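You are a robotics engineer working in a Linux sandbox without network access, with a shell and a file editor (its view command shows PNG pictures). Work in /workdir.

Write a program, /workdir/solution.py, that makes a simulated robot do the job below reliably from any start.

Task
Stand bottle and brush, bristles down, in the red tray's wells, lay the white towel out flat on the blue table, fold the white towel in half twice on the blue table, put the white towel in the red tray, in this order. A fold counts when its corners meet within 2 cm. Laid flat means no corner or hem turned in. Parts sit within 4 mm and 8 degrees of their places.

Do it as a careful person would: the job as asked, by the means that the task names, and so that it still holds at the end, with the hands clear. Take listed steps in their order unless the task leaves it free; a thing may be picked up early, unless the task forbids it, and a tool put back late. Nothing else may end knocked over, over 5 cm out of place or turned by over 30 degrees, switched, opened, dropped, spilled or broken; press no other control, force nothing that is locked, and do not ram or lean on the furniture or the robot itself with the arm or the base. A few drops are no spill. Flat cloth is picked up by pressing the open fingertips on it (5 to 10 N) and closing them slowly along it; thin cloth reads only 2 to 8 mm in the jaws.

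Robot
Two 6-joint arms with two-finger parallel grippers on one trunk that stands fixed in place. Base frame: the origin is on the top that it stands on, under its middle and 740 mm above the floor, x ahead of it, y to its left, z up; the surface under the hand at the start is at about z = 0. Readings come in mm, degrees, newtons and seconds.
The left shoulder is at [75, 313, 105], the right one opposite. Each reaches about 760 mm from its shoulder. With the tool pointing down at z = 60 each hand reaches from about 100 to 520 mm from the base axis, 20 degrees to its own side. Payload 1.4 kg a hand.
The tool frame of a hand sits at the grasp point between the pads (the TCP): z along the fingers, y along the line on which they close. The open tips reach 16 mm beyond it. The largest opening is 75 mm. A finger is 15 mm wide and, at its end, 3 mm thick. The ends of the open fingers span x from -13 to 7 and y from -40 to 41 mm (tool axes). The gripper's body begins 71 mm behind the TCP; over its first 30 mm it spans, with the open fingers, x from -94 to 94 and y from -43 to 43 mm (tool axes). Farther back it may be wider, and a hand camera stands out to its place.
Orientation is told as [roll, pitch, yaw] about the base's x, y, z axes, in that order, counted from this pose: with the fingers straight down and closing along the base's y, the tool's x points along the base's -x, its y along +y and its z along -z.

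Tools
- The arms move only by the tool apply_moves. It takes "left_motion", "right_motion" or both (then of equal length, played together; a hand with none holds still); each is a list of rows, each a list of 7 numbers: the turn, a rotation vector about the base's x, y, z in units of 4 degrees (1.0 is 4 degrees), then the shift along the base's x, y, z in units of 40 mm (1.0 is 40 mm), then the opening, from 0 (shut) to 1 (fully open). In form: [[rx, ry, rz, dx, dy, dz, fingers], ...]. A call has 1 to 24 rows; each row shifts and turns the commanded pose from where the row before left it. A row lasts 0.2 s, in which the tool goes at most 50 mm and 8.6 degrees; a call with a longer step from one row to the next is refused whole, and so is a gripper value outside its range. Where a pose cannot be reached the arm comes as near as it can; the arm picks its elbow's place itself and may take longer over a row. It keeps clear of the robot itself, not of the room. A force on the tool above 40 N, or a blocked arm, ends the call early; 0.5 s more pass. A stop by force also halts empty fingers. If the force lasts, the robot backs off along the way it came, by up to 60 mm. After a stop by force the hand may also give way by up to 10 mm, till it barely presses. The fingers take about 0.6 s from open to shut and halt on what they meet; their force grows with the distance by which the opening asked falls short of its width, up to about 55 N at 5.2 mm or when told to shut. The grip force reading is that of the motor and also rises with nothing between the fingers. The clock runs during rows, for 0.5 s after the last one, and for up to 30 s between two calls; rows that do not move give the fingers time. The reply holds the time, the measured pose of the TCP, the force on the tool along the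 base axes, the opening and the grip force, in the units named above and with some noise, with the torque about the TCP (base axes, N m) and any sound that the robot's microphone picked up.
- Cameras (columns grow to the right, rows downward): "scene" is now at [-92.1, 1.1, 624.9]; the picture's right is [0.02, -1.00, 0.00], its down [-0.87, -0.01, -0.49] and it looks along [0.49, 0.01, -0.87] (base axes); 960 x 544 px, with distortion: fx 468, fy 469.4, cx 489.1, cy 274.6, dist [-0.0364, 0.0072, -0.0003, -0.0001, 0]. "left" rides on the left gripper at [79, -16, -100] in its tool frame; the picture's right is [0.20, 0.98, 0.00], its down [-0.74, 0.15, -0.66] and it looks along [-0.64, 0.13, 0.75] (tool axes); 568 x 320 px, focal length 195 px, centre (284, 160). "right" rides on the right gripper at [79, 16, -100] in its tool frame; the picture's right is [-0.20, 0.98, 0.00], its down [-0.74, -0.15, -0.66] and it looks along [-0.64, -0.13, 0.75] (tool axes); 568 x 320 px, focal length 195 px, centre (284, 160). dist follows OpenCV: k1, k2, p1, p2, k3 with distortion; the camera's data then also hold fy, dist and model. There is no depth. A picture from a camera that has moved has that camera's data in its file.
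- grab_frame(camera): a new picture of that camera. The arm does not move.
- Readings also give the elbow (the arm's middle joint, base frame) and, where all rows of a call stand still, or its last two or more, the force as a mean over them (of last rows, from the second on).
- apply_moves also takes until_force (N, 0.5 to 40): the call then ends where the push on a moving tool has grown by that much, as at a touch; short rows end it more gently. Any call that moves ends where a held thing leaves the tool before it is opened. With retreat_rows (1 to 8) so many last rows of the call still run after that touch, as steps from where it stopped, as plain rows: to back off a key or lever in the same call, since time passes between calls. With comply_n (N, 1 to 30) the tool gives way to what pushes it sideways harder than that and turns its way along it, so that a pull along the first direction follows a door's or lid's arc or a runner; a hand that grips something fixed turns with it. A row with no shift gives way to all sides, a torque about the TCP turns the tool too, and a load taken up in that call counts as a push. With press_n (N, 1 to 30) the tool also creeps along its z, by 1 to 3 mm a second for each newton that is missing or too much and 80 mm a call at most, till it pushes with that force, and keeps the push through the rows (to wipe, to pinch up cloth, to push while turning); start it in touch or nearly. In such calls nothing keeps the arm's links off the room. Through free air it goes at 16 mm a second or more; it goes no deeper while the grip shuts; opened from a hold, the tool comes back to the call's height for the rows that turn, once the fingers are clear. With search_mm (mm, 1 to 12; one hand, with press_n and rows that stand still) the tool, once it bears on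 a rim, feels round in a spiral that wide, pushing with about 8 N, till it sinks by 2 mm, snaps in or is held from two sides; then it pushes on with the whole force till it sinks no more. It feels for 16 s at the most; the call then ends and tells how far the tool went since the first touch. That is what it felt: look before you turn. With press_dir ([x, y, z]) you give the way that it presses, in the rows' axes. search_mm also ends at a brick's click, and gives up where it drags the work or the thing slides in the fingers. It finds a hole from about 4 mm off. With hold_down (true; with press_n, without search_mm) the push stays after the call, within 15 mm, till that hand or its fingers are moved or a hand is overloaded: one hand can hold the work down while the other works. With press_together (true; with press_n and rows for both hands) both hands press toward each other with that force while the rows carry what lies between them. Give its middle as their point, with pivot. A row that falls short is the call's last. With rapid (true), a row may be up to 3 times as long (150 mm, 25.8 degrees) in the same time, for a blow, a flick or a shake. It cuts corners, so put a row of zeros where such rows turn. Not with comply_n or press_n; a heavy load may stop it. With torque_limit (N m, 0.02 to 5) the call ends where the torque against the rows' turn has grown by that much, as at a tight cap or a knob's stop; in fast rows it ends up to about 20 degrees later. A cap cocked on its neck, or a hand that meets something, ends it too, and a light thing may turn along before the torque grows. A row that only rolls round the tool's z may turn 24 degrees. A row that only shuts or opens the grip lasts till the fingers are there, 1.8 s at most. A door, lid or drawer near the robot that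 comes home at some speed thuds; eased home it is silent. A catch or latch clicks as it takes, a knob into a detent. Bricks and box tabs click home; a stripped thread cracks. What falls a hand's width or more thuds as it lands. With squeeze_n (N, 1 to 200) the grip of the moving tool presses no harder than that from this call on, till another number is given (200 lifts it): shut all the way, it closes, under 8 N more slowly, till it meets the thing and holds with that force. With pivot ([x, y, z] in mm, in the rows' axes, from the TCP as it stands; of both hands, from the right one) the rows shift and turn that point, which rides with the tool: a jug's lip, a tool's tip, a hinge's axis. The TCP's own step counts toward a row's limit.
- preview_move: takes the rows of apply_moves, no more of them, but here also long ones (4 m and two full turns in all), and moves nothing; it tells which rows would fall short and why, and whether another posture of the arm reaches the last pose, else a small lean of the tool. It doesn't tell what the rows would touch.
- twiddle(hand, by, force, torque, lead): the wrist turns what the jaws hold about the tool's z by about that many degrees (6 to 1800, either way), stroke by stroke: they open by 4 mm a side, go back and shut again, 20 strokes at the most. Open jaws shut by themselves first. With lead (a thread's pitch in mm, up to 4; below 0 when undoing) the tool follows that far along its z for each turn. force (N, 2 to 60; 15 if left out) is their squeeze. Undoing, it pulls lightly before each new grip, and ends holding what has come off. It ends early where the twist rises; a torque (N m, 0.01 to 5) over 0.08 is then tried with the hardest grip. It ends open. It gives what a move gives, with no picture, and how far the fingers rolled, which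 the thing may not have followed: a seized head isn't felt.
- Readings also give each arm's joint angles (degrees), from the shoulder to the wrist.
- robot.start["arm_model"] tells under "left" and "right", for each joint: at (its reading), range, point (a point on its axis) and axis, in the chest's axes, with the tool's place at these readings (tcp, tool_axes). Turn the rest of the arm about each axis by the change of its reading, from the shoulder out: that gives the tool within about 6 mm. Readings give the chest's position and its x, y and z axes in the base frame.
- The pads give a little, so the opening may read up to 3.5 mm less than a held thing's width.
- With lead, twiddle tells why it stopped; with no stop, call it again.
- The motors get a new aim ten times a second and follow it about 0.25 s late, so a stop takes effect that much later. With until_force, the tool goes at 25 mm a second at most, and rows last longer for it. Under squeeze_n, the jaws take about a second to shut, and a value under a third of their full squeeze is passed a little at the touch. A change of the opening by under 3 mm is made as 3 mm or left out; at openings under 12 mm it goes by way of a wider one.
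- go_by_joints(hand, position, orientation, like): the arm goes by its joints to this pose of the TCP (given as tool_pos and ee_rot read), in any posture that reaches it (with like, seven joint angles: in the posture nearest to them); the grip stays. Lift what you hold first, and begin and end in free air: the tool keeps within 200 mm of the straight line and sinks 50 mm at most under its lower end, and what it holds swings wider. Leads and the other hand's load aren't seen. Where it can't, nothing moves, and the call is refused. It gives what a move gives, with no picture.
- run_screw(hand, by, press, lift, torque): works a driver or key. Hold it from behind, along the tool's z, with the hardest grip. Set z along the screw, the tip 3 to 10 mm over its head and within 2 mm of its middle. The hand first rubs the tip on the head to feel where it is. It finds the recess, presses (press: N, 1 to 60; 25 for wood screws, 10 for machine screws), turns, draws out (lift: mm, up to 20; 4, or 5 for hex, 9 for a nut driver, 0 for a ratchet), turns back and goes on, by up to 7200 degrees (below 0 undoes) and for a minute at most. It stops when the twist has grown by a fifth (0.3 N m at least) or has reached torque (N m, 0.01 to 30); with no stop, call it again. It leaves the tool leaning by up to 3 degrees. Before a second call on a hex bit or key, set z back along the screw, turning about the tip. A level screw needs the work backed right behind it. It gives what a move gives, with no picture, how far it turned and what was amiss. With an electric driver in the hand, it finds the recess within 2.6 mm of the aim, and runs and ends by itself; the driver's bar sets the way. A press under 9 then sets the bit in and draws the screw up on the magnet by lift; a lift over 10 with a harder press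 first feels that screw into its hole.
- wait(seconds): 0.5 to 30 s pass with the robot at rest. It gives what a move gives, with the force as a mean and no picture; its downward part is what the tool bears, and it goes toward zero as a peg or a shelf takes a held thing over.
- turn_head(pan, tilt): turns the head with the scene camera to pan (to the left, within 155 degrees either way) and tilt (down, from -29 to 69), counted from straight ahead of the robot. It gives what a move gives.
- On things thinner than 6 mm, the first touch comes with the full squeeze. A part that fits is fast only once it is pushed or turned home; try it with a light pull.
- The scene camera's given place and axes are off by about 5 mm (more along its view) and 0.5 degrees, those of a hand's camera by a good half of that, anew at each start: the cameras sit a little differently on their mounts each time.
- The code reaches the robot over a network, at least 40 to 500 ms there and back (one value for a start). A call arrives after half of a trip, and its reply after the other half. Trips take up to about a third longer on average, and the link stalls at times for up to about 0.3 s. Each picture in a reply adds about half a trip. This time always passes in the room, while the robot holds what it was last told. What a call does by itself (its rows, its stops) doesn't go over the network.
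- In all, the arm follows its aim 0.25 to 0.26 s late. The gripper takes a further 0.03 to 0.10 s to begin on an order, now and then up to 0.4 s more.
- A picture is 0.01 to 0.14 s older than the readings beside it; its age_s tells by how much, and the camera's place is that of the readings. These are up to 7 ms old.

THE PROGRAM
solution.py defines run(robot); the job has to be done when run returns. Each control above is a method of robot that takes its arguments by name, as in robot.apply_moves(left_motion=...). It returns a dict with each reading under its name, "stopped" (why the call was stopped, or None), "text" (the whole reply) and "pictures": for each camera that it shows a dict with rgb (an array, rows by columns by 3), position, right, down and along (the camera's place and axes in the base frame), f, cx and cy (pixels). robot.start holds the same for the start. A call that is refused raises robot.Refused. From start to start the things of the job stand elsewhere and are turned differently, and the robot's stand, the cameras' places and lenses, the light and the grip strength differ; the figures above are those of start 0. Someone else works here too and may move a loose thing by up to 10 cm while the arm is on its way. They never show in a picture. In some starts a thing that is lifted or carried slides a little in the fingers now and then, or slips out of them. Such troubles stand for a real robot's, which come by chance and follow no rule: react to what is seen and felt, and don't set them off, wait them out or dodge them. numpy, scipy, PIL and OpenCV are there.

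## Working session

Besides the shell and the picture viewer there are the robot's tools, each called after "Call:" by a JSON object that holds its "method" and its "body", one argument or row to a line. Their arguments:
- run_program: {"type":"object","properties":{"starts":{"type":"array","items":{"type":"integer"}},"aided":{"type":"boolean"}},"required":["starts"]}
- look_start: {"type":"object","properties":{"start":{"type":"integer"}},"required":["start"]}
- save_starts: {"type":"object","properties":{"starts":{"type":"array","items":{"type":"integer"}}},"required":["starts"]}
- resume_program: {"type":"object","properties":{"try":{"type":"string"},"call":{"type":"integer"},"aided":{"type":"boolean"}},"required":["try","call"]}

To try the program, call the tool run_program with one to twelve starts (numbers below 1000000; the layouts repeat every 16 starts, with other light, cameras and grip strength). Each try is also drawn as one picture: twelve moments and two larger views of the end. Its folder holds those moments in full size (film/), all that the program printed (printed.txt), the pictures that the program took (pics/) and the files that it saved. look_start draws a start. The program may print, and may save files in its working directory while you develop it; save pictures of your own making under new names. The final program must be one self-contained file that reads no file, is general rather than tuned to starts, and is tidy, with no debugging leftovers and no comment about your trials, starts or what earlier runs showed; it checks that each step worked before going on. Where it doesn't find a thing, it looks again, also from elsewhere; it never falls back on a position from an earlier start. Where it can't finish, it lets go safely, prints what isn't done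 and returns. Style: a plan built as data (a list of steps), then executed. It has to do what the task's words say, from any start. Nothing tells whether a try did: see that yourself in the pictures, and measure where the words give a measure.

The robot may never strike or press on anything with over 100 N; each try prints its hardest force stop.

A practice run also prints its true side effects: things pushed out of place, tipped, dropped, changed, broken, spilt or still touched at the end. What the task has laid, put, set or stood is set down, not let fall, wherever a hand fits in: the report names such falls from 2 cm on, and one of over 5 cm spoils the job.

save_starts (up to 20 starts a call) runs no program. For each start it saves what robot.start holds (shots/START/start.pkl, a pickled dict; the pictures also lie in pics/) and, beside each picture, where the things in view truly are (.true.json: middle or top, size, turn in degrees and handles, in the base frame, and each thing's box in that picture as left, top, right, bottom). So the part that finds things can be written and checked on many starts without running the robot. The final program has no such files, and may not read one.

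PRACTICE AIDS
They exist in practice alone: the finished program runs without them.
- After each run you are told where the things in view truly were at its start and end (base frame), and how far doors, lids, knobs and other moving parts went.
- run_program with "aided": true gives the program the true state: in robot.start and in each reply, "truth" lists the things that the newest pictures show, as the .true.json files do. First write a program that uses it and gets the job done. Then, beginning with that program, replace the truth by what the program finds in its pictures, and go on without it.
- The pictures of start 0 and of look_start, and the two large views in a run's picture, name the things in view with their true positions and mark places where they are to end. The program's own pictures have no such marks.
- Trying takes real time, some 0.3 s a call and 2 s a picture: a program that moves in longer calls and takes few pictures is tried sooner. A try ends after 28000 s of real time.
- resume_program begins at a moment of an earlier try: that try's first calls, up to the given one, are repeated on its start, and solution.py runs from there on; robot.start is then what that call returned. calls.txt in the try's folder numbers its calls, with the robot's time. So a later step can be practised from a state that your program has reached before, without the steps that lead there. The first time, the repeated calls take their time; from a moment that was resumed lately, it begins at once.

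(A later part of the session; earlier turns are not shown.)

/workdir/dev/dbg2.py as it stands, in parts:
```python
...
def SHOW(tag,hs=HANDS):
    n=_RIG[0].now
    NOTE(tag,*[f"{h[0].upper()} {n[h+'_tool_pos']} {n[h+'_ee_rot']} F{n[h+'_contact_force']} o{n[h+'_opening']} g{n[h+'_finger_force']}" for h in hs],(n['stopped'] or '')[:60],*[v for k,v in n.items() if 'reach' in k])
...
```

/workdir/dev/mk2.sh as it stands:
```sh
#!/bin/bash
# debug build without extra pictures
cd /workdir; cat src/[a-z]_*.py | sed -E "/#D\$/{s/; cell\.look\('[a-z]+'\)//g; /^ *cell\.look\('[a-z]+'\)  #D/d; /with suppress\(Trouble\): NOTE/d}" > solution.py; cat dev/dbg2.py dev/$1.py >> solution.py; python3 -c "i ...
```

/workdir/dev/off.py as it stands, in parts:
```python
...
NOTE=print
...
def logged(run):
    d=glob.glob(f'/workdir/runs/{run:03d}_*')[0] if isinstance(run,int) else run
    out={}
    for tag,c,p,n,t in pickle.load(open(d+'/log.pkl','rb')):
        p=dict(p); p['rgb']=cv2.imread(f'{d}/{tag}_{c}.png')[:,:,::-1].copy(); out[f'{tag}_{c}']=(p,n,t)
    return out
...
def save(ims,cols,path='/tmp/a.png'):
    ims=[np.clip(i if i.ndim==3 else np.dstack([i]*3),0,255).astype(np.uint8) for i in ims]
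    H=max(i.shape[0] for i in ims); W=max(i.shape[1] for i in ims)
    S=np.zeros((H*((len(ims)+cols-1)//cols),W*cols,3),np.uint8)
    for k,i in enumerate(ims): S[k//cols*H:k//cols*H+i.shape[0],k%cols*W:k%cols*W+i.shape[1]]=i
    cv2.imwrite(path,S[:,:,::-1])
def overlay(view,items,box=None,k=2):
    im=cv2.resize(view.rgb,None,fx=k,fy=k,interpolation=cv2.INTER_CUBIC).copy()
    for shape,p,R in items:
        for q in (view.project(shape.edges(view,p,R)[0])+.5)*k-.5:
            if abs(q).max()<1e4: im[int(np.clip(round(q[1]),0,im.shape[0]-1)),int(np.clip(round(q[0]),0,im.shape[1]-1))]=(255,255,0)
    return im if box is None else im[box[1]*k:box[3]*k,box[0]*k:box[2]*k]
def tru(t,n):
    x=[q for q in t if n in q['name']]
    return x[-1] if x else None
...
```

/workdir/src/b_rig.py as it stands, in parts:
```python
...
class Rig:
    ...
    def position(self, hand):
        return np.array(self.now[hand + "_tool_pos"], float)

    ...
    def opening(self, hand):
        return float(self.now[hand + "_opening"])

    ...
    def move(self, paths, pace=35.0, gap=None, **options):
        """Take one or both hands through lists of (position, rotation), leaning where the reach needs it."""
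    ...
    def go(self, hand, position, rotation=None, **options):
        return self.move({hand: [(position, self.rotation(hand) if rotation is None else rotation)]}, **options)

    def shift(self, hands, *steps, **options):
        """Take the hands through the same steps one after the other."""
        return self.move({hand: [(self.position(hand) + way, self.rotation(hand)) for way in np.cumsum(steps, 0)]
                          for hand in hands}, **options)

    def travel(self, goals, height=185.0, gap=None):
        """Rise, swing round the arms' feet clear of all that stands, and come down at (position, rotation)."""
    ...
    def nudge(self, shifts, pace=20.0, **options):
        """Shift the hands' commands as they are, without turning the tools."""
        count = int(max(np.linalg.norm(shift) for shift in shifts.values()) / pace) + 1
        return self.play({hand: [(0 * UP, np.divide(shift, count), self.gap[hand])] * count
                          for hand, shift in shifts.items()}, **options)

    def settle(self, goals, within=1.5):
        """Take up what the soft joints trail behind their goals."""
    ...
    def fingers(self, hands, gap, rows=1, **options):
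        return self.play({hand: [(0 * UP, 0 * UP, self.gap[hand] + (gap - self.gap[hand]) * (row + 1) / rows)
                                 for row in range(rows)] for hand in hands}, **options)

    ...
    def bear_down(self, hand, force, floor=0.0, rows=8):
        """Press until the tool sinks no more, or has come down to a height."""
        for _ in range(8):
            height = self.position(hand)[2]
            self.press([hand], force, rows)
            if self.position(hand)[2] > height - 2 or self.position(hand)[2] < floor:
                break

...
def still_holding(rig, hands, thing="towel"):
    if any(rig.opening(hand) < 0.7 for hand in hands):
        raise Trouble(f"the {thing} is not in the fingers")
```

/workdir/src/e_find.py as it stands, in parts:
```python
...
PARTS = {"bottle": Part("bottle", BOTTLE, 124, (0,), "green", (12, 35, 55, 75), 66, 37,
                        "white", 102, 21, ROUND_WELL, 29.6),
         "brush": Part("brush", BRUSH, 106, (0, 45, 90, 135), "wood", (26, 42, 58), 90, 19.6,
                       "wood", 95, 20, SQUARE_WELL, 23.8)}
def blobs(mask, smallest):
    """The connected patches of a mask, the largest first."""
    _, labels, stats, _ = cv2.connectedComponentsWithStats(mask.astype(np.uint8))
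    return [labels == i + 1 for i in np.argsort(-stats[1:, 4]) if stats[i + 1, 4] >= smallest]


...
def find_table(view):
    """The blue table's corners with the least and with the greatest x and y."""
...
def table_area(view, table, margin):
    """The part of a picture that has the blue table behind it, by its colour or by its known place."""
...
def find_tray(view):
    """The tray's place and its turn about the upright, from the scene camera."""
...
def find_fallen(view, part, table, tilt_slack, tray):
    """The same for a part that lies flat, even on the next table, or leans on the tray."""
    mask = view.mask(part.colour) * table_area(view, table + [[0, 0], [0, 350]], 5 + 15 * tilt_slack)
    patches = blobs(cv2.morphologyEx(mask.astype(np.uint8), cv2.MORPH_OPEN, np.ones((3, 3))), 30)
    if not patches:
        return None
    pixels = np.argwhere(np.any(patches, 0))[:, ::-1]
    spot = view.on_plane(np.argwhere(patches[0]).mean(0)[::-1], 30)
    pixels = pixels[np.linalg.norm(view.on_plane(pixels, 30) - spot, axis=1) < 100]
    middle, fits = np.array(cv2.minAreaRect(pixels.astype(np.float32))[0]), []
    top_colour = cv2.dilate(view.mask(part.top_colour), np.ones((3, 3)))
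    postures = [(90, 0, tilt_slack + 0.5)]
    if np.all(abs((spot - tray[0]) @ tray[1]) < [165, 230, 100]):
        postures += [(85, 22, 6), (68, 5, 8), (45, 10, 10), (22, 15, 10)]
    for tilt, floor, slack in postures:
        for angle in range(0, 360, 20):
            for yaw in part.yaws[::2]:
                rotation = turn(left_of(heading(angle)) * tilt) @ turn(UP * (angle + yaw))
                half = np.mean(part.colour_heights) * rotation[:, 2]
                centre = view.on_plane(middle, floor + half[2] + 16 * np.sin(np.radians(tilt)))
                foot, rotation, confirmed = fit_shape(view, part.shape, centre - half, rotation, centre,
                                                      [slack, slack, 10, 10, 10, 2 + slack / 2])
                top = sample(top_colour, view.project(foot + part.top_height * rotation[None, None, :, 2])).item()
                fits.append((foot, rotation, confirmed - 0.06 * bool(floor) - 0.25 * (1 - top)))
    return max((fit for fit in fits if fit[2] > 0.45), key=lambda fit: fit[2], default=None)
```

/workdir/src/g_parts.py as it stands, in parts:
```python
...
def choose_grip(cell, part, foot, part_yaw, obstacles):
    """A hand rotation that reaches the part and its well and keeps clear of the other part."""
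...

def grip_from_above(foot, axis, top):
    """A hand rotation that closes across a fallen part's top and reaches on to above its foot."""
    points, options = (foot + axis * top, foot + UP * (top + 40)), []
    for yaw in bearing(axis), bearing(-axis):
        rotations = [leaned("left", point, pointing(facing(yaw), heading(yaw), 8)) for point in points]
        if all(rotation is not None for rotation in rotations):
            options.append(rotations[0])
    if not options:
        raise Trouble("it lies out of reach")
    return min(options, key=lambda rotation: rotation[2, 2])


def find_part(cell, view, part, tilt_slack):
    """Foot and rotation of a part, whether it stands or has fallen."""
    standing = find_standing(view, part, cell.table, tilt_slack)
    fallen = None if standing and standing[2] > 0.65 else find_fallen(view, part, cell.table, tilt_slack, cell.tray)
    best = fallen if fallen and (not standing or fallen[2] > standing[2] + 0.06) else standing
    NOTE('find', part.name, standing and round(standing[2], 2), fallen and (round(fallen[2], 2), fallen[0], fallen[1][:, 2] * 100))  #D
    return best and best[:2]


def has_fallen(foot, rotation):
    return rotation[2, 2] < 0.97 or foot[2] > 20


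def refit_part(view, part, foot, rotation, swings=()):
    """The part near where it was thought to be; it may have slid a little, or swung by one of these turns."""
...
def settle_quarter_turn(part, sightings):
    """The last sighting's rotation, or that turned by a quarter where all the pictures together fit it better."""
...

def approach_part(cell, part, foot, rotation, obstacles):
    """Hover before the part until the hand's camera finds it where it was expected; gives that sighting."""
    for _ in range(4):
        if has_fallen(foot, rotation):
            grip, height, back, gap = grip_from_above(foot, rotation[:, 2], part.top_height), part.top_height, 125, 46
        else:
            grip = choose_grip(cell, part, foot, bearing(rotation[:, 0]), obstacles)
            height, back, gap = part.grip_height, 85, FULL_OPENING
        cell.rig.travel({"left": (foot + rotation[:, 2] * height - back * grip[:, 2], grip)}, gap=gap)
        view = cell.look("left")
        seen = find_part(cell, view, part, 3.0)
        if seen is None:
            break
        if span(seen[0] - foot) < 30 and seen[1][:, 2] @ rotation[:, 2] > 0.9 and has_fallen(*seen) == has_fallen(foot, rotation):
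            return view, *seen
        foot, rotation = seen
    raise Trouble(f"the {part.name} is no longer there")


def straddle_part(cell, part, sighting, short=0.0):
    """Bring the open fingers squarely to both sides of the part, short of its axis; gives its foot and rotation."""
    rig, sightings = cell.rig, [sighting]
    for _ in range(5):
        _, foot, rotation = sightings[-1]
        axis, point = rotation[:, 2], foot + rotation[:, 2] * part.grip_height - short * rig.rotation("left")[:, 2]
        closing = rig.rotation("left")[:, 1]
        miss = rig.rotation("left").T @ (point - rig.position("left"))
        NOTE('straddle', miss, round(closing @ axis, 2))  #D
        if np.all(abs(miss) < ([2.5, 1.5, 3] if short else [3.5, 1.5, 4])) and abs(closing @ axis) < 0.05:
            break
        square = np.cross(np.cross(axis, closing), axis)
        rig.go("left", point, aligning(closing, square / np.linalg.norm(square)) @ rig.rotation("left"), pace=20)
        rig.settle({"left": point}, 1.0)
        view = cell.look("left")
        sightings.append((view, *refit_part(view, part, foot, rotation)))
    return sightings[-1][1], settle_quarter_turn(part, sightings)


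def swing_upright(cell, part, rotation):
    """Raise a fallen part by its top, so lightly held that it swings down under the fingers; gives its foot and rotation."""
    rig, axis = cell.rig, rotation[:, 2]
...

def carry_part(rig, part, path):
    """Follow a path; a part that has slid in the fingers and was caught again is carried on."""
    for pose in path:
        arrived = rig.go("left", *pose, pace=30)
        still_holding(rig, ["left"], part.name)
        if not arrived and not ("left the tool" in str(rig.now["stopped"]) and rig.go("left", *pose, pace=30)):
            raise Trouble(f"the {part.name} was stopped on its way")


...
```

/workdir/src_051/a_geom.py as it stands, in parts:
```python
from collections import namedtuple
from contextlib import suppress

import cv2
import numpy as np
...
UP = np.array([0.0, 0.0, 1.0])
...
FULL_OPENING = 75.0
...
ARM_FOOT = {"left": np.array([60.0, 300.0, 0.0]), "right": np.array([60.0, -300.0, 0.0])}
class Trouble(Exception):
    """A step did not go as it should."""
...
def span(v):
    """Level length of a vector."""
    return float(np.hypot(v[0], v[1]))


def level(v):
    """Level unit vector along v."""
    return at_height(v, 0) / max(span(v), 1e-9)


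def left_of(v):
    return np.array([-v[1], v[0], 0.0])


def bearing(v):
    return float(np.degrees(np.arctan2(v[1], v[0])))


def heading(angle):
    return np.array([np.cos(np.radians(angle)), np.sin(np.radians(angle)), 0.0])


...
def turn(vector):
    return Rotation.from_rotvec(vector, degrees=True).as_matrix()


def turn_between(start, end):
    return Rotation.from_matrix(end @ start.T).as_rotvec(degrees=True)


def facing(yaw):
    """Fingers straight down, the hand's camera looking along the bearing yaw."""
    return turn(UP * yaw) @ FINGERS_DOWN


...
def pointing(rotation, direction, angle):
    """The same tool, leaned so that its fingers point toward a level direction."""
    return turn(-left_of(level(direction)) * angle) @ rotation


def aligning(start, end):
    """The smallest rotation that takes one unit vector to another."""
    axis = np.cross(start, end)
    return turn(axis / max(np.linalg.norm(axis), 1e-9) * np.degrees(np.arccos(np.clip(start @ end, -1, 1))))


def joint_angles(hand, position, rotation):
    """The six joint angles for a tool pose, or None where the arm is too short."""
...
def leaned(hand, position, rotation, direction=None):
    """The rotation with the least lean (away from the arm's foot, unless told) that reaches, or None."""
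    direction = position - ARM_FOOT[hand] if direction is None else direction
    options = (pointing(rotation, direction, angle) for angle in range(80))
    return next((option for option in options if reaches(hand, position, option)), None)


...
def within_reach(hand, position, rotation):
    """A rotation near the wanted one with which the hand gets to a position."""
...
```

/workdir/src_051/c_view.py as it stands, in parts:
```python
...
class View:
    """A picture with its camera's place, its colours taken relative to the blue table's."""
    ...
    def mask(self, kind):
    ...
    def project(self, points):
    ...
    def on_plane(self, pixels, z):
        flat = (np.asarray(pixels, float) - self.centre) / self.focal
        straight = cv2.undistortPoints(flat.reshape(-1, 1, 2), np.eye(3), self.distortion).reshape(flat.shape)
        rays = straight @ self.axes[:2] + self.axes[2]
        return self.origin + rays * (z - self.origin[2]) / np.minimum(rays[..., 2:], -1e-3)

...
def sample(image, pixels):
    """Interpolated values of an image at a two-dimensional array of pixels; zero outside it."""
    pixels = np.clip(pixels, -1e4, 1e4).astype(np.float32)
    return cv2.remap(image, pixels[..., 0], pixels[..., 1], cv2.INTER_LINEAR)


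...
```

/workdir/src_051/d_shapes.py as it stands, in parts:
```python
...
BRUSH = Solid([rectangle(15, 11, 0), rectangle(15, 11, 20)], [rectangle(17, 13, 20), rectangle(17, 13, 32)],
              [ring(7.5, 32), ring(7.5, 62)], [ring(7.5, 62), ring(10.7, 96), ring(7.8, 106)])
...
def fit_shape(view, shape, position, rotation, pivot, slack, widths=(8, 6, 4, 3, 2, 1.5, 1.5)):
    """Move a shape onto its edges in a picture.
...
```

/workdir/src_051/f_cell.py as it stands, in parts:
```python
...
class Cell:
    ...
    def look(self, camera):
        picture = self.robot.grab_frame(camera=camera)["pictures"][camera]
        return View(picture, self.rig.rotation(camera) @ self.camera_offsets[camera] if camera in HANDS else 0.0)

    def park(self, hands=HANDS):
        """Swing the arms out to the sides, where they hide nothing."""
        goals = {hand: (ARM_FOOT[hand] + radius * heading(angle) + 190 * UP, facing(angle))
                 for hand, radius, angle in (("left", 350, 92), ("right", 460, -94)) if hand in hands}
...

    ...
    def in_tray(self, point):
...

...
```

```bash
cd /workdir && python3 - <<'P'
s=open('src/g_parts.py').read()
a=s.index('def grip_from_above'); b=s.index('def find_part')
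s=s[:a]+'''def grip_from_above(point, axis):
    """A hand rotation that closes across a fallen part at a point."""
    options = [leaned("left", point + 50 * UP, pointing(facing(yaw), heading(yaw), 8)) for yaw in (bearing(axis), bearing(-axis))]
    options = [rotation for rotation in options if rotation is not None]
    if not options:
        raise Trouble("it lies out of reach")
    return min(options, key=lambda rotation: rotation[2, 2])


'''+s[b:]
a=s.index('def approach_part'); b=s.index('def carry_part')
s=s[:a]+'''def approach_part(cell, part, foot, rotation, obstacles):
    """Hover before the part until the hand's camera finds it where it was expected; gives that sighting."""
    for _ in range(4):
        if has_fallen(foot, rotation):
            aim, back, gap = foot + rotation[:, 2] * part.height / 2, 145, 46
            grip = grip_from_above(foot + rotation[:, 2] * part.top_height, rotation[:, 2])
            grip = within_reach("left", aim - back * grip[:, 2], grip)
        else:
            aim, back, gap = foot + rotation[:, 2] * part.grip_height, 85, FULL_OPENING
            grip = choose_grip(cell, part, foot, bearing(rotation[:, 0]), obstacles)
        cell.rig.travel({"left": (aim - back * grip[:, 2], grip)}, gap=gap)
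        view = cell.look("left")
        seen = find_part(cell, view, part, 3.0)
        if seen is None:
            break
        if span(seen[0] - foot) < 30 and seen[1][:, 2] @ rotation[:, 2] > 0.9 \\
                and has_fallen(*seen) == has_fallen(foot, rotation):
            return view, *seen
        foot, rotation = seen
    raise Trouble(f"the {part.name} is no longer there")


def straddle_part(cell, part, sighting, short=0.0, within=(3.5, 1.5, 4)):
    """Bring the open fingers squarely to both sides of the part, short of its axis; gives the last sighting."""
    rig, sightings = cell.rig, [sighting]
    for _ in range(5):
        _, foot, rotation = sightings[-1]
        axis, (_, closing, fingers) = rotation[:, 2], rig.rotation("left").T
        point = foot + axis * part.grip_height - short * fingers
        miss = rig.rotation("left").T @ (point - rig.position("left"))
        NOTE('straddle', miss, round(closing @ axis, 2))  #D
        if np.all(abs(miss) < within) and abs(closing @ axis) < 0.05:
            break
        square = np.cross(np.cross(axis, closing), axis)
        rig.go("left", point, aligning(closing, square / np.linalg.norm(square)) @ rig.rotation("left"), pace=20)
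        rig.settle({"left": point}, 1.0)
        view = cell.look("left")
        sightings.append((view, *refit_part(view, part, foot, rotation)))
    return *sightings[-1][:2], settle_quarter_turn(part, sightings)


def turn_upright(cell, part, rotation):
    """Lift a fallen part by its top, lightly held, and swing it down with the right hand's fingers.

    Gives its foot and rotation.
    """
    rig, pivot = cell.rig, np.array([300.0, 20.0, 180.0])
    rig.fingers(["left"], part.grip_width + 8)
    rig.fingers(["left"], 0, rows=10, squeeze_n=8)
    held, outward = rig.rotation("left").T @ rotation, level(pivot - ARM_FOOT["left"])
    rig.travel({"left": (pivot, pointing(facing(bearing(outward)), outward, 15))}, height=245)
    still_holding(rig, ["left"], part.name)
    SHOW('brought', ['left'])  #D

    side, across = np.sign(held[0, 2]), left_of(outward)
    bar = pointing(facing(bearing(across) - 90 * side), across, 82)
    arc = [rig.position("left") + turn(-across * side * angle) @ (-82 * UP) + 4 * across for angle in range(125, 10, -18)]
    rig.travel({"right": (arc[0] - 70 * across, bar)}, gap=12)
    rig.move({"right": [(point, bar) for point in arc + [arc[-1] + 25 * side * outward]]}, pace=12)
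    SHOW('swung')  #D
    rig.fingers(["left"], 0, rows=4, squeeze_n=200)
    rig.shift(["right"], 60 * side * outward - 70 * across)
    cell.park(["right"])
    still_holding(rig, ["left"], part.name)
    rotation = rig.rotation("left") @ held
    return refit_part(cell.look("left"), part, rig.position("left") - UP * part.grip_height,
                      aligning(rotation[:, 2], UP) @ rotation, [angle * across for angle in (-20, 20)])


def grasp_part(cell, part, sighting):
    """Take the part, upright; gives the part with the grip that holds it, and its foot and rotation in the tool's axes."""
    rig = cell.rig
    if has_fallen(*sighting[1:]):
        part = part._replace(grip_height=part.top_height, grip_width=part.top_width)
        sighting = straddle_part(cell, part, straddle_part(cell, part, sighting, 50, (12, 12, 12)), 7, (2.5, 1.5, 3))
        part = part._replace(grip_height=part.top_height + 7)
        foot, rotation = turn_upright(cell, part, sighting[2])
        NOTE('hangs', foot, rotation[:, 2] * 100)  #D
    else:
        _, foot, rotation = straddle_part(cell, part, sighting)
        rig.fingers(["left"], part.grip_width + 12)
        rig.fingers(["left"], 0, rows=4, squeeze_n=200)
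        rig.fingers(["left"], 0, rows=3)
        if abs(rig.opening("left") - part.grip_width) > 3:
            raise Trouble(f"the {part.name} does not sit straight in the fingers")
        foot, rotation = refit_part(cell.look("left"), part, foot, rotation)
    return part, (rig.rotation("left").T @ (foot - rig.position("left")), rig.rotation("left").T @ rotation)


'''+s[b:]
open('src/g_parts.py','w').write(s)
P
cat > /tmp/t.py <<'P'
exec(open('/workdir/dev/off.py').read())
pivot=np.array([300.,20,180]); outward=level(pivot-ARM_FOOT['left']); across=left_of(outward)
for side in (1,-1):
    bar=pointing(facing(bearing(across)-90*side),across,82)
    print(side,'tool x . foot side',bar[:,0]@(side*outward),[(turn(-across*side*a)@(-82*UP))@np.c_[outward,UP] for a in (125,90,17)])
P
python3 /tmp/t.py; bash dev/mk2.sh p13
```

```text
1 tool x . foot side -1.0 [array([67.2, 47. ]), array([82., -0.]), array([ 24. , -78.4])]
-1 tool x . foot side -1.0 [array([-67.2,  47. ]), array([-82.,  -0.]), array([-24. , -78.4])]
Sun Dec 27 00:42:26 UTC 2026
```

Call:
{"method": "resume_program", "body": {
  "try": "048_start113",
  "call": 81,
  "aided": true
}}

```text
start 113: the program ran to its end; ended at 209 s after 63 calls; force stops 0; side effects: none; picture: runs/062_start113/film.png
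truly, at the start (base frame, mm): green spotter bottle middle [452.0, 267.0, 62.0], turned 42.0 degrees; tamping brush middle [479.0, 104.0, 53.0], turned 165.0 degrees; white towel middle [327.0, -183.0, 9.0], its own corners [[318.0, -276.0, 9.0], [557.0, -104.0, 18.0], [245.0, -23.0, 3.0], [141.0, -293.0, 3.0]], 67% lying open; blue table top [265.0, 10.0, 0.0], turned -90.0 degrees; red tray top [265.0, 168.0, 4.0], turned 90.0 degrees; red tray middle [265.0, 200.0, 18.0], turned 90.0 degrees; red carpet disc middle [291.0, -570.0, 24.0], turned 90.0 degrees; blue carpet disc middle [237.0, -570.0, 24.0], turned 90.0 degrees; disc stand middle [210.0, -570.0, 9.0], turned 90.0 degrees; green carpet disc middle [183.0, -570.0, 24.0], turned 90.0 degrees; clear press plate middle [255.0, 830.0, 20.0], turned 90.0 degrees; clear press plate middle [165.0, 830.0, 20.0], turned 90.0 degrees; plate board middle [165.0, 830.0, 9.0], turned 90.0 degrees; collecting vial middle [300.0, -665.0, 28.0], turned 90.0 degrees; yellow carpet disc middle [129.0, -570.0, 24.0], turned 90.0 degrees; collecting vial middle [248.0, -665.0, 28.0], turned 90.0 degrees
truly, at the end (base frame, mm): green spotter bottle middle [219.0, 331.0, 66.0], turned 3.0 degrees; tamping brush middle [277.0, 83.0, 16.0], turned -36.0 degrees; white towel middle [327.0, -183.0, 9.0], its own corners [[318.0, -276.0, 9.0], [557.0, -104.0, 18.0], [245.0, -23.0, 3.0], [141.0, -293.0, 3.0]], 67% lying open; blue table top [265.0, 10.0, 0.0], turned -90.0 degrees; red tray top [265.0, 167.0, 4.0], turned 90.0 degrees; white extractor lid middle [65.0, -745.0, 21.0], turned 90.0 degrees; leaflet middle [-109.0, -870.0, 133.0], turned 90.0 degrees; collecting vial middle [196.0, -665.0, 28.0], turned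 90.0 degrees; clear press plate middle [75.0, 830.0, 20.0], turned 90.0 degrees; residue extractor middle [222.0, -860.0, 46.0], turned 90.0 degrees; collecting vial middle [248.0, -665.0, 28.0], turned 90.0 degrees; plate board middle [165.0, 830.0, 9.0], turned 90.0 degrees; green carpet disc middle [183.0, -570.0, 24.0], turned 90.0 degrees; disc stand middle [210.0, -570.0, 9.0], turned 90.0 degrees; blue carpet disc middle [237.0, -570.0, 24.0], turned 90.0 degrees; collecting vial middle [300.0, -665.0, 28.0], turned 90.0 degrees
stand the brush in its well: an arm was stopped on its way
stand the brush in its well: an arm was stopped on its way
stand the brush in its well: an arm was stopped on its way
Not done: stand the brush in its well
```

Call:
{"method": "resume_program", "body": {
  "try": "047_start111",
  "call": 148,
  "aided": true
}}

```text
start 111: the program ran to its end; ended at 259 s after 21 calls; force stops 0; side effects: none; picture: runs/063_start111/film.png
truly, at the start (base frame, mm): green spotter bottle middle [537.0, 229.0, 62.0], turned -44.0 degrees; tamping brush middle [499.0, 307.0, 53.0], turned 177.0 degrees; white towel middle [246.0, -147.0, 9.0], its own corners [[295.0, -226.0, 9.0], [380.0, 56.0, 18.0], [83.0, -69.0, 3.0], [165.0, -348.0, 3.0]], 67% lying open; blue table top [265.0, 110.0, 0.0], turned -90.0 degrees; red tray top [265.0, 268.0, 4.0], turned 90.0 degrees; red tray middle [265.0, 300.0, 18.0], turned 90.0 degrees; red carpet disc middle [291.0, -470.0, 24.0], turned 90.0 degrees; disc stand middle [210.0, -470.0, 9.0], turned 90.0 degrees; green carpet disc middle [183.0, -470.0, 24.0], turned 90.0 degrees; collecting vial middle [300.0, -565.0, 28.0], turned 90.0 degrees; collecting vial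 middle [248.0, -565.0, 28.0], turned 90.0 degrees; yellow carpet disc middle [129.0, -470.0, 24.0], turned 90.0 degrees; collecting vial middle [196.0, -565.0, 28.0], turned 90.0 degrees; collecting vial middle [144.0, -565.0, 28.0], turned 90.0 degrees
truly, at the end (base frame, mm): green spotter bottle middle [221.0, 433.0, 66.0], turned -52.0 degrees; tamping brush middle [303.0, 389.0, 42.0], turned -29.0 degrees; white towel middle [246.0, -147.0, 9.0], its own corners [[295.0, -226.0, 9.0], [380.0, 56.0, 18.0], [83.0, -69.0, 3.0], [165.0, -348.0, 3.0]], 67% lying open; blue table top [265.0, 110.0, 0.0], turned -90.0 degrees; red tray top [265.0, 268.0, 4.0], turned 90.0 degrees; leaflet middle [-109.0, -770.0, 133.0], turned 90.0 degrees; white extractor lid middle [65.0, -645.0, 21.0], turned 90.0 degrees; residue extractor middle [222.0, -760.0, 46.0], turned 90.0 degrees; collecting vial middle [144.0, -565.0, 28.0], turned 90.0 degrees; collecting vial middle [196.0, -565.0, 28.0], turned 90.0 degrees; collecting vial middle [248.0, -565.0, 28.0], turned 90.0 degrees; yellow carpet disc middle [129.0, -470.0, 24.0], turned 90.0 degrees; green carpet disc middle [183.0, -470.0, 24.0], turned 90.0 degrees; collecting vial middle [300.0, -565.0, 28.0], turned 90.0 degrees; disc stand middle [210.0, -470.0, 9.0], turned 90.0 degrees; blue carpet disc middle [237.0, -470.0, 24.0], turned 90.0 degrees
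stand the brush in its well: no hand fits to the brush
stand the brush in its well: no hand fits to the brush
Not done: stand the brush in its well
```

```bash
cd /workdir && for d in 062 063; do echo == $d; cut -c1-230 runs/${d}_*/notes.txt; done
```

```text
== 062
 115.5 STEP <lambda>
 122.0 look 000 scene  [462.0, 105.0, 12.0] yaw 3.0 tilt 92
 122.0 find brush None (0.46, array([424.6, 115. ,  15.6]), array([99.9,  4.4, -0.2]))
 129.8 look 001 left  [462.0, 105.0, 12.0] yaw 3.0 tilt 92
 129.8 find brush None (0.52, array([414.2,  88.7,  22.8]), array([98.8, 12. , -9.4]))
 129.8 straddle [-27.5 -16.1 115. ] 0.09
 137.2 look 002 left  [462.0, 105.0, 12.0] yaw 3.0 tilt 92
 137.2 straddle [7.9 4.3 6.1] -0.0
 137.2 quarter [1.3, 1.08]
 137.2 straddle [ 7.9  4.3 49.1] -0.0
 142.1 look 003 left  [462.0, 105.0, 12.0] yaw 3.0 tilt 92
 142.1 straddle [-2.7  4.8  4.1] -0.0
 147.6 look 004 left  [462.0, 105.0, 12.0] yaw 3.0 tilt 92
 147.6 straddle [ 1.1  3.  -0.7] 0.02
 153.0 look 005 left  [462.0, 105.0, 12.0] yaw 3.0 tilt 92
 153.0 straddle [1.1 2.6 0.5] 0.01
 158.5 look 006 left  [462.0, 105.0, 12.0] yaw 3.0 tilt 92
 158.5 straddle [0.7 2.3 1.3] 0.01
 164.1 look 007 left  [462.0, 105.0, 12.0] yaw 3.0 tilt 92
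 164.1 quarter [3.9, 3.67]
 173.4 brought L [292.8, 48.4, 144.9] [6.5, -12.7, -49.0] F[2.1, -1.1, 2.6] o21.0 g6.6 
 180.3 CUT R [433.7, -179.6, 214.0] [-57.6, -11.9, 67.1] F[2.6, 1.2, 1.6] o12.0 g0.0  row 2 (row 2: the arm would meet the other arm; short by 25.0 mm and 5.0 degrees)
 180.3 trouble L [292.2, 49.2, 143.4] [6.5, -12.4, -49.0] F[0.2, -0.1, 0.8] o21.0 g7.0 R [433.7, -179.6, 214.0] [-57.6, -11.9, 67.1] F[2.6, 1.2, 1.6] o12.0 g0.0  row 2 (row 2: the arm would meet the other arm; short by 25.0 mm and
 196.5 CHECK stand the brush in its well
 197.5 CUT L [292.9, 52.7, 137.1] [7.3, -11.1, -49.6] F[-0.5, 2.1, -2.2] o49.8 g0.1 R [432.4, -177.8, 213.8] [-57.6, -11.8, 67.4] F[1.8, 0.4, 0.4] o12.0 g0.1  row 1 (row 1: the arm would meet the other arm; short by 9.0 mm and 0.0
 197.5 STEP <lambda>
 198.5 CUT L [292.9, 52.6, 137.2] [7.3, -11.1, -49.6] F[-0.4, 2.5, -2.2] o49.8 g0.0 R [432.4, -177.8, 213.8] [-57.6, -11.8, 67.4] F[1.4, 1.4, 0.9] o12.0 g0.1  row 1 (row 1: the arm would meet the other arm; short by 24.0 mm and 0.
 198.5 trouble L [292.9, 52.6, 137.2] [7.3, -11.1, -49.6] F[-0.4, 2.5, -2.2] o49.8 g0.0 R [432.4, -177.8, 213.8] [-57.6, -11.8, 67.4] F[1.4, 1.4, 0.9] o12.0 g0.1  row 1 (row 1: the arm would meet the other arm; short by 24.0 mm an
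 200.7 CUT L [292.7, 52.7, 137.3] [7.3, -11.1, -49.6] F[-0.3, 1.4, -2.0] o49.8 g0.0  row 1 (row 1: the arm would meet the other arm; short by 18.0 mm and 0.0 degrees)
 201.9 CHECK stand the brush in its well
 208.9 look 008 scene  [277.0, 83.0, 16.0] yaw -36.0 tilt 92
 208.9 in well brush [-1.5 -1.4 -0.8] 0.13
 208.9 STEP end
== 063
 206.5 STEP <lambda>
 206.5 look 000 scene  [303.0, 389.0, 42.0] yaw -29.0 tilt 83
 206.5 find brush None (0.72, array([302.8, 447.7,  16.5]), array([ 33.2, -94.3,   0.5]))
 218.9 look 001 left  [303.0, 389.0, 42.0] yaw -29.0 tilt 83
 218.9 find brush 0.55 (0.47, array([293.3, 413. ,  19.8]), array([-14.5,  40.2,  90.4]))
 218.9 trouble L [310.7, 420.4, 169.2] [3.7, -7.7, -70.8] F[-0.4, 0.0, 1.1] o45.6 g0.0 R [28.3, -759.8, 252.5] [0.2, -35.9, -93.9] F[-0.2, 0.4, -1.1] o50.0 g0.0 
 226.7 CHECK stand the brush in its well
 233.7 look 002 scene  [303.0, 389.0, 42.0] yaw -29.0 tilt 83
 233.7 in well brush [2.  2.  1.3] 0.16
 233.7 STEP <lambda>
 233.7 look 003 scene  [303.0, 389.0, 42.0] yaw -29.0 tilt 83
 233.7 find brush None (0.72, array([302.7, 447.6,  16.5]), array([ 33.4, -94.3,   0.5]))
 244.5 look 004 left  [303.0, 389.0, 42.0] yaw -29.0 tilt 83
 244.5 find brush 0.55 (0.46, array([276.6, 450.8,  17.3]), array([ 37. , -92.9,  -0.6]))
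 244.5 trouble L [305.9, 420.8, 164.1] [3.3, -7.6, -69.6] F[0.7, 1.1, 1.9] o45.6 g0.1 R [28.0, -759.8, 254.7] [0.2, -36.3, -93.9] F[0.4, -0.3, 0.9] o50.0 g0.0 
 252.0 CHECK stand the brush in its well
 259.0 look 005 scene  [303.0, 389.0, 42.0] yaw -29.0 tilt 83
 259.0 in well brush [1.9 1.9 1.2] 0.17
 259.0 STEP end
```

```bash
cd /workdir && python3 - <<'P'
exec(open('/workdir/dev/off.py').read())
ims=[]
for r,ks in ((63,['001_left']),(62,['001_left','002_left','005_left'])):
    L=logged(r); v=View(L['000_scene'][0]); table=find_table(v); tray=find_tray(v)
    for k in ks:
        v=View(L[k][0]); f=find_fallen(v,PARTS['brush'],table,3.0,tray)
        im=overlay(v,[(BRUSH,f[0],f[1])] if f else [],k=1); im[v.mask('wood')*table_area(v,table+[[0,0],[0,350]],50)>0.5,2]=255
        ims.append(im)
save(ims,2)
P
```

```text
(no output)
```

View /tmp/a.png

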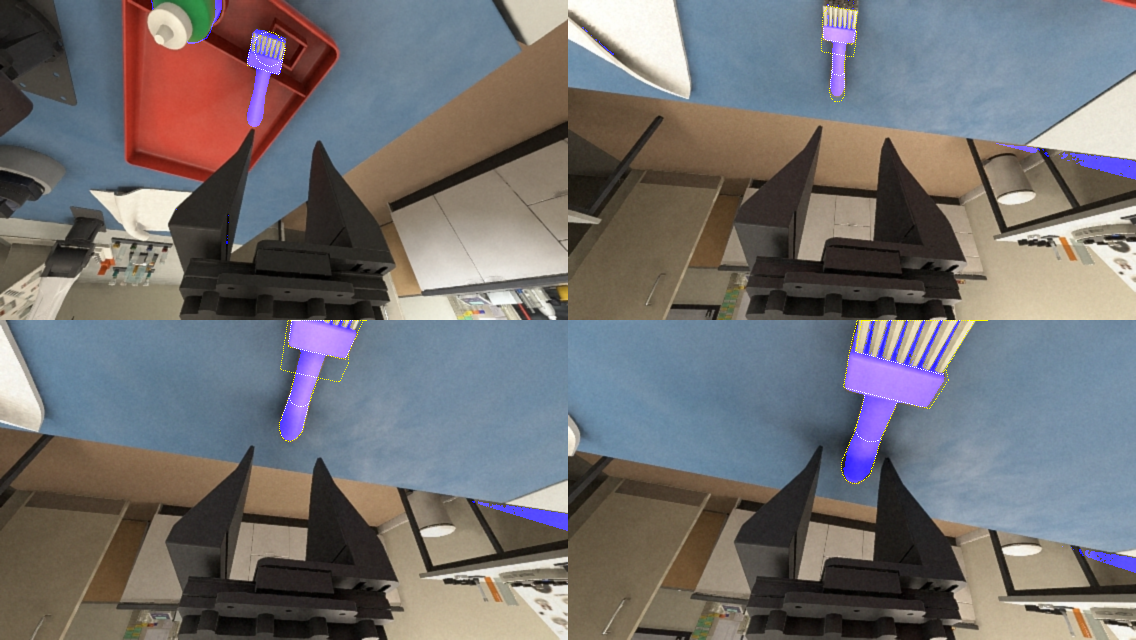

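```bash
cd /workdir && python3 - <<'P'
s=open('src/e_find.py').read()
s=s.replace("np.ones((3, 3))), 30)\n    if not patches:\n        return None\n    pixels = np.argwhere(np.any","np.ones((4, 4))), 30)\n    if not patches:\n        return None\n    pixels = np.argwhere(np.any")
old=s[s.index("    for tilt, floor, slack in postures:"):s.index("    return max((fit for fit in fits if fit[2] > 0.45), key")]
new='''    for (tilt, floor, slack), angle, yaw, height in product(postures, range(0, 360, 20), part.yaws[::2], (44, 58)):
        rotation = turn(left_of(heading(angle)) * tilt) @ turn(UP * (angle + yaw))
        centre = view.on_plane(middle, floor + height * rotation[2, 2] + 16 * np.sin(np.radians(tilt)))
        foot, rotation, confirmed = fit_shape(view, part.shape, centre - height * rotation[:, 2], rotation, centre,
                                              [slack, slack, 10, 10, 10, 2 + slack / 2])
        top = sample(top_colour, view.project(foot + part.top_height * rotation[None, None, :, 2])).item()
        fits.append((foot, rotation, confirmed - 0.06 * bool(floor) - 0.25 * (1 - top)))
'''
s=s.replace(old,new)
open('src/e_find.py','w').write(s)
s=open('src/a_geom.py').read()
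s=s.replace("from contextlib import suppress\n","from contextlib import suppress\nfrom itertools import product\n")
open('src/a_geom.py','w').write(s)

s=open('src/g_parts.py').read()
a=s.index('def turn_upright'); b=s.index('def grasp_part')
s=s[:a]+'''def turn_upright(cell, part, rotation):
    """Stand a part held across its top in the tray's corner, and bring the hand over it while the grip is slack.

    Gives its foot and rotation.
    """
    rig, corner = cell.rig, cell.in_tray([-70, -135, 4])
    held, away = rig.rotation("left").T @ rotation, heading(bearing(corner - ARM_FOOT["left"]) + 85)
    yaw = bearing(-np.sign(held[0, 2]) * away)
    lean = min(np.degrees(np.arccos(-held[2, 2])), 72)
    slanted = pointing(facing(yaw), away, lean)
    top = corner + slanted @ held[:, 2] * part.grip_height
    rig.travel({"left": (top + 20 * away + 55 * UP, slanted)}, height=245)
    rig.go("left", top + 14 * UP, pace=10, until_force=12)
    rig.bear_down("left", 2, rows=4)
    SHOW('stood', ['left'])  #D
    rig.fingers(["left"], 0, rows=2, squeeze_n=4)
    rig.go("left", corner + UP * part.grip_height, pointing(facing(yaw), heading(yaw), 10), pace=6)
    SHOW('swung', ['left'])  #D
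    rig.fingers(["left"], 0, rows=4, squeeze_n=200)
    rig.shift(["left"], 40 * UP, pace=15)
    still_holding(rig, ["left"], part.name)
    rotation = rig.rotation("left") @ held
    return refit_part(cell.look("left"), part, rig.position("left") - UP * part.grip_height,
                      aligning(rotation[:, 2], UP) @ rotation, [angle * left_of(away) for angle in (-20, 20, 35)])


'''+s[b:]
s=s.replace('''        sighting = straddle_part(cell, part, straddle_part(cell, part, sighting, 50, (12, 12, 12)), 7, (2.5, 1.5, 3))
        part = part._replace(grip_height=part.top_height + 7)
        foot, rotation = turn_upright(cell, part, sighting[2])
''','''        sighting = straddle_part(cell, part, straddle_part(cell, part, sighting, 55, (12, 12, 12)), 24, (2.5, 2.5, 3))
        rig.nudge({"left": 17 * rig.rotation("left")[:, 2]}, pace=6)
        rig.fingers(["left"], part.grip_width + 12)
        rig.fingers(["left"], 0, rows=4, squeeze_n=200)
        SHOW('taken', ['left'])  #D
        still_holding(rig, ["left"], part.name)
        part = part._replace(grip_height=part.top_height + 7)
        foot, rotation = turn_upright(cell, part, sighting[2])
''')
open('src/g_parts.py','w').write(s)
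P
cat > /tmp/t.py <<'P'
exec(open('/workdir/dev/off.py').read())
for off in (-100,0,100):
    corner=np.array([195,65+off,4.]); away=heading(bearing(corner-ARM_FOOT['left'])+85)
    for s in (1,-1):
        yaw=bearing(-s*away); o=[]
        for rho in (82,110):
            sl=pointing(facing(yaw),away,72); top=corner+109*(away*np.sin(np.radians(rho-72))+UP*np.cos(np.radians(rho-72)))
            for p,R in ((top+20*away+55*UP,sl),(top,sl),(corner+109*UP,pointing(facing(yaw),heading(yaw),10))):
                o.append(round(np.linalg.norm(turn_between(R,within_reach('left',p,R)))))
        print(off,s,round(bearing(away)),o,joint_angles('left',top,sl))
L=logged(63); v=View(L['000_scene'][0]); table=find_table(v); tray=find_tray(v)
for r,k in ((63,'001_left'),(62,'001_left'),(62,'000_scene'),(60,'000_scene'),(60,'001_left')):
    L=logged(r); v=View(L['000_scene'][0]); table=find_table(v); tray=find_tray(v); f=find_fallen(View(L[k][0]),PARTS['brush'],table,3.0 if 'left' in k else .3,tray); print(f and (f[0]+53*f[1][:,2]-tru(L[k][2],'brush')['centre'],f[1][:,2]*100,round(f[2],2)))
P
python3 /tmp/t.py
```

```text
-100 1 17 [38, 28, 0, 0, 0, 0] [ 84.5  41.8  95.7  74.  158.8 -56.7]
-100 -1 17 [8, 9, 0, 0, 0, 0] [ 80.3  29.7  93.   78.5 160.7 112.2]
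0 1 25 [45, 29, 0, 0, 0, 0] [ 81.8  30.2 118.7  72.6 155.6 -45.9]
0 -1 25 [18, 18, 0, 8, 8, 0] [ 76.3  14.8 115.5  80.5 158.9 122.6]
100 1 40 [67, 36, 0, 29, 0, 0] [ 74.8  22.5 135.6  74.2 149.7 -33.8]
100 -1 40 [34, 27, 0, 8, 16, 0] [ 67.6   3.1 131.9  88.  155.  135.7]
(array([-18.2,  44.6,  20.6]), array([-13.6,  14.4,  98. ]), 0.53)
(array([ -6.1, -11.4,   4.9]), array([99.2, 11.9, -3.6]), 0.78)
(array([ 1.9, 10.7,  3.7]), array([99.9,  5.4, -0. ]), 0.76)
(array([-1.5, -8.6,  5.5]), array([-76.4,   1.2,  64.5]), 0.62)
(array([-23.5, -10.4,  19.3]), array([-50.3, -13.8,  85.3]), 0.55)
```

```bash
cd /workdir && cat > /tmp/t.py <<'P'
exec(open('/workdir/dev/off.py').read())
def dev(p,R):
    try: return np.linalg.norm(turn_between(R,within_reach('left',p,R)))
    except Trouble: return 99
for s in (1,-1):
  for name,c in (('near-right',[-70,-135]),('far-right',[70,-135]),('far-left',[70,72]),('near-left',[-70,72])):
    row=[]
    for a in range(-120,121,15):
        worst=0
        for off in (-100,0,100):
            corner=np.array([265+c[0],200+c[1]+off,4.]); away=heading(a); yaw=bearing(-s*away)
            for rho in (82,110):
                sl=pointing(facing(yaw),away,70); top=corner+109*(away*np.sin(np.radians(rho-70))+UP*np.cos(np.radians(rho-70)))
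                worst=max([worst]+[dev(p,R) for p,R in ((top+14*UP,sl),(corner+109*UP,pointing(facing(yaw),heading(yaw),10)))])
        row.append(f'{worst:3.0f}')
    print(s,f'{name:10s}',*row)
print(' '*13,*[f'{a:3d}' for a in range(-120,121,15)])
L=logged(63); v=View(L['000_scene'][0]); table=find_table(v); tray=find_tray(v); v=View(L['001_left'][0])
mask = v.mask('wood') * table_area(v, table + [[0, 0], [0, 350]], 50)
for p in blobs(cv2.morphologyEx(mask.astype(np.uint8), cv2.MORPH_OPEN, np.ones((4, 4))), 30): print(p.sum(),np.argwhere(p).mean(0))
P
python3 /tmp/t.py
```

```text
1 near-right  30  43  50  70  72  72  66  45  27  26  48  73  74  70  79  70  70
1 far-right   42  30  31  50  70  71  71  68  50  31  15  52  76  76  77  77  77
1 far-left    67  72  55  37  44  51  70  68  70  72  66  45  31  50  75  68  69
1 near-left   74  82  72  63  65  71  67  71  67  67  71  65  65  68  70  76  72
-1 near-right  16   0   0   0   0   0   0   0   0   9  19  37  53  71  80  99 115
-1 far-right   20   9   0   0   0   0   0   0   0   1  10  19  33  50  58  78  88
-1 far-left    68  48  32  19   8   0   0   0   0   0   0   0   8  31  47  51  72
-1 near-left  117  91  70  61  45  31  13  14  10   5  16  36  52  58  79 103 125
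              -120 -105 -90 -75 -60 -45 -30 -15   0  15  30  45  60  75  90 105 120
1354 [ 84.4 261.4]
117 [  8.2 218.7]
57 [ 33.4 262. ]
30 [ 37.1 274. ]
```

```bash
cd /workdir && cat > /tmp/t.py <<'P'
exec(open('/workdir/dev/off.py').read())
def dev(p,R):
    try: return np.linalg.norm(turn_between(R,within_reach('left',p,R)))
    except Trouble: return 99
for s,lean,rhos,cs in ((1,50,(55,62),([70,-130],[40,-120])),(1,42,(55,62),([70,-130],)),(-1,70,(98,115),([-72,-130],[-72,-100]))):
  for c in cs:
    row=[]
    for a in range(-120,121,15):
        worst=0
        for off in (-100,0,100):
            corner=np.array([265+c[0],200+c[1]+off,4.]); away=heading(a); yaw=bearing(-s*away)
            for rho in rhos:
                sl=pointing(facing(yaw),away,lean); top=corner+109*(away*np.sin(np.radians(rho-lean))+UP*np.cos(np.radians(rho-lean)))
                worst=max([worst]+[dev(p,R) for p,R in ((top+14*UP,sl),(corner+109*UP,pointing(facing(yaw),heading(yaw),10)))])
        row.append(f'{worst:3.0f}')
    print(s,lean,f'{str(c):12s}',*row)
print(' '*18,*[f'{a:3d}' for a in range(-120,121,15)])
P
python3 /tmp/t.py
```

```text
1 50 [70, -130]    11  14  30  48  68  70  70  68  46  28  13  20  36  47  53  57  58
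1 50 [40, -120]    10  14  43  49  69  71  70  68  46  28  12  20  35  45  51  54  55
1 42 [70, -130]     5  14  30  48  68  70  70  68  46  28  13  12  25  35  42  46  48
-1 70 [-72, -130]    7   0   0   0   0   0   0   0   0   1  20  33  50  70  78 100 125
-1 70 [-72, -100]   16   7   0   0   0   5   5   0   0   0  19  33  49  69  77  95 120
                   -120 -105 -90 -75 -60 -45 -30 -15   0  15  30  45  60  75  90 105 120
```

```bash
cd /workdir && python3 - <<'P'
s=open('src/e_find.py').read()
s=s.replace("pixels = np.argwhere(np.any(patches, 0))[:, ::-1]\n    spot","pixels = np.argwhere(np.any([patch for patch in patches if patch.sum() > 0.2 * patches[0].sum()], 0))[:, ::-1]\n    spot")
open('src/e_find.py','w').write(s)
s=open('src/g_parts.py').read()
a=s.index('def grip_from_above'); b=s.index('def find_part')
s=s[:a]+'''def grip_from_above(point, axis):
    """A hand rotation that closes across a fallen part at a point, the fingers pointing to its foot if they can."""
    for yaw, lean, most in ((bearing(axis), 0, 25), (bearing(-axis), 28, 50), (bearing(axis), 0, 50)):
        rotation = leaned("left", point + 50 * UP, pointing(facing(yaw), heading(yaw), lean))
        if rotation is not None and -rotation[2, 2] > np.cos(np.radians(most)):
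            return rotation
    raise Trouble("it lies out of reach")


'''+s[b:]
old=s[s.index('    """Stand a part held across its top'):s.index("    rig.travel({\"left\": (top + 20")]
new='''    """Stand a part held across its top in the tray, and bring the hand over it while the grip is slack.

    The place and the way that the hand leans are those in which the arm can lean far. Gives foot and rotation.
    """
    rig, held = cell.rig, cell.rig.rotation("left").T @ rotation
    spot, away, yaw, most = ([-70, -125, 4], heading(0), 0, 70) if held[0, 2] < 0 else ([60, -125, 4], heading(-118), 62, 48)
    corner = cell.in_tray(spot)
    slanted = pointing(facing(yaw), away, min(np.degrees(np.arccos(-held[2, 2])), most))
    top = corner + slanted @ held[:, 2] * part.grip_height
'''
s=s.replace(old,new).replace("corner = cell.in_tray(spot)","foot = cell.in_tray(spot)").replace("top = corner + slanted","top = foot + slanted").replace('rig.go("left", corner + UP','rig.go("left", foot + UP')
open('src/g_parts.py','w').write(s)
P
bash dev/mk2.sh p13
```

```text
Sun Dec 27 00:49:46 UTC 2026
```

Call:
{"method": "resume_program", "body": {
  "try": "048_start113",
  "call": 81,
  "aided": true
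}}

```text
start 113: the program ran to its end; ended at 203 s after 55 calls; force stops 0; side effects: none; picture: runs/064_start113/film.png
truly, at the start (base frame, mm): green spotter bottle middle [452.0, 267.0, 62.0], turned 42.0 degrees; tamping brush middle [479.0, 104.0, 53.0], turned 165.0 degrees; white towel middle [327.0, -183.0, 9.0], its own corners [[318.0, -276.0, 9.0], [557.0, -104.0, 18.0], [245.0, -23.0, 3.0], [141.0, -293.0, 3.0]], 67% lying open; blue table top [265.0, 10.0, 0.0], turned -90.0 degrees; red tray top [265.0, 168.0, 4.0], turned 90.0 degrees; red tray middle [265.0, 200.0, 18.0], turned 90.0 degrees; red carpet disc middle [291.0, -570.0, 24.0], turned 90.0 degrees; blue carpet disc middle [237.0, -570.0, 24.0], turned 90.0 degrees; disc stand middle [210.0, -570.0, 9.0], turned 90.0 degrees; green carpet disc middle [183.0, -570.0, 24.0], turned 90.0 degrees; clear press plate middle [255.0, 830.0, 20.0], turned 90.0 degrees; clear press plate middle [165.0, 830.0, 20.0], turned 90.0 degrees; plate board middle [165.0, 830.0, 9.0], turned 90.0 degrees; collecting vial middle [300.0, -665.0, 28.0], turned 90.0 degrees; yellow carpet disc middle [129.0, -570.0, 24.0], turned 90.0 degrees; collecting vial middle [248.0, -665.0, 28.0], turned 90.0 degrees
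truly, at the end (base frame, mm): green spotter bottle middle [219.0, 331.0, 66.0], turned 3.0 degrees; tamping brush middle [311.0, 331.0, 57.0], turned -90.0 degrees; white towel middle [327.0, -183.0, 9.0], its own corners [[318.0, -276.0, 9.0], [557.0, -104.0, 18.0], [245.0, -23.0, 3.0], [141.0, -293.0, 3.0]], 67% lying open; blue table top [265.0, 10.0, 0.0], turned -90.0 degrees; red tray top [265.0, 167.0, 4.0], turned 90.0 degrees; leaflet middle [-109.0, -870.0, 133.0], turned 90.0 degrees; white extractor lid middle [65.0, -745.0, 21.0], turned 90.0 degrees; clear press plate middle [75.0, 830.0, 20.0], turned 90.0 degrees; collecting vial middle [196.0, -665.0, 28.0], turned 90.0 degrees; plate board middle [165.0, 830.0, 9.0], turned 90.0 degrees; residue extractor middle [222.0, -860.0, 46.0], turned 90.0 degrees; collecting vial middle [248.0, -665.0, 28.0], turned 90.0 degrees; green carpet disc middle [183.0, -570.0, 24.0], turned 90.0 degrees; clear press plate middle [255.0, 830.0, 20.0], turned 90.0 degrees; disc stand middle [210.0, -570.0, 9.0], turned 90.0 degrees; blue carpet disc middle [237.0, -570.0, 24.0], turned 90.0 degrees
```

Call:
{"method": "resume_program", "body": {
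  "try": "047_start111",
  "call": 148,
  "aided": true
}}

```text
start 111: the program ran to its end; ended at 255 s after 19 calls; force stops 0; side effects: none; picture: runs/065_start111/film.png
truly, at the start (base frame, mm): green spotter bottle middle [537.0, 229.0, 62.0], turned -44.0 degrees; tamping brush middle [499.0, 307.0, 53.0], turned 177.0 degrees; white towel middle [246.0, -147.0, 9.0], its own corners [[295.0, -226.0, 9.0], [380.0, 56.0, 18.0], [83.0, -69.0, 3.0], [165.0, -348.0, 3.0]], 67% lying open; blue table top [265.0, 110.0, 0.0], turned -90.0 degrees; red tray top [265.0, 268.0, 4.0], turned 90.0 degrees; red tray middle [265.0, 300.0, 18.0], turned 90.0 degrees; red carpet disc middle [291.0, -470.0, 24.0], turned 90.0 degrees; disc stand middle [210.0, -470.0, 9.0], turned 90.0 degrees; green carpet disc middle [183.0, -470.0, 24.0], turned 90.0 degrees; collecting vial middle [300.0, -565.0, 28.0], turned 90.0 degrees; collecting vial middle [248.0, -565.0, 28.0], turned 90.0 degrees; yellow carpet disc middle [129.0, -470.0, 24.0], turned 90.0 degrees; collecting vial middle [196.0, -565.0, 28.0], turned 90.0 degrees; collecting vial middle [144.0, -565.0, 28.0], turned 90.0 degrees
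truly, at the end (base frame, mm): green spotter bottle middle [221.0, 433.0, 66.0], turned -52.0 degrees; tamping brush middle [303.0, 389.0, 42.0], turned -29.0 degrees; white towel middle [246.0, -147.0, 9.0], its own corners [[295.0, -226.0, 9.0], [380.0, 56.0, 18.0], [83.0, -69.0, 3.0], [165.0, -348.0, 3.0]], 67% lying open; blue table top [265.0, 110.0, 0.0], turned -90.0 degrees; red tray top [265.0, 268.0, 4.0], turned 90.0 degrees; leaflet middle [-109.0, -770.0, 133.0], turned 90.0 degrees; white extractor lid middle [65.0, -645.0, 21.0], turned 90.0 degrees; residue extractor middle [222.0, -760.0, 46.0], turned 90.0 degrees; collecting vial middle [144.0, -565.0, 28.0], turned 90.0 degrees; collecting vial middle [196.0, -565.0, 28.0], turned 90.0 degrees; collecting vial middle [248.0, -565.0, 28.0], turned 90.0 degrees; yellow carpet disc middle [129.0, -470.0, 24.0], turned 90.0 degrees; green carpet disc middle [183.0, -470.0, 24.0], turned 90.0 degrees; collecting vial middle [300.0, -565.0, 28.0], turned 90.0 degrees; disc stand middle [210.0, -470.0, 9.0], turned 90.0 degrees; blue carpet disc middle [237.0, -470.0, 24.0], turned 90.0 degrees
stand the brush in its well: no hand fits to the brush
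stand the brush in its well: no hand fits to the brush
Not done: stand the brush in its well
```

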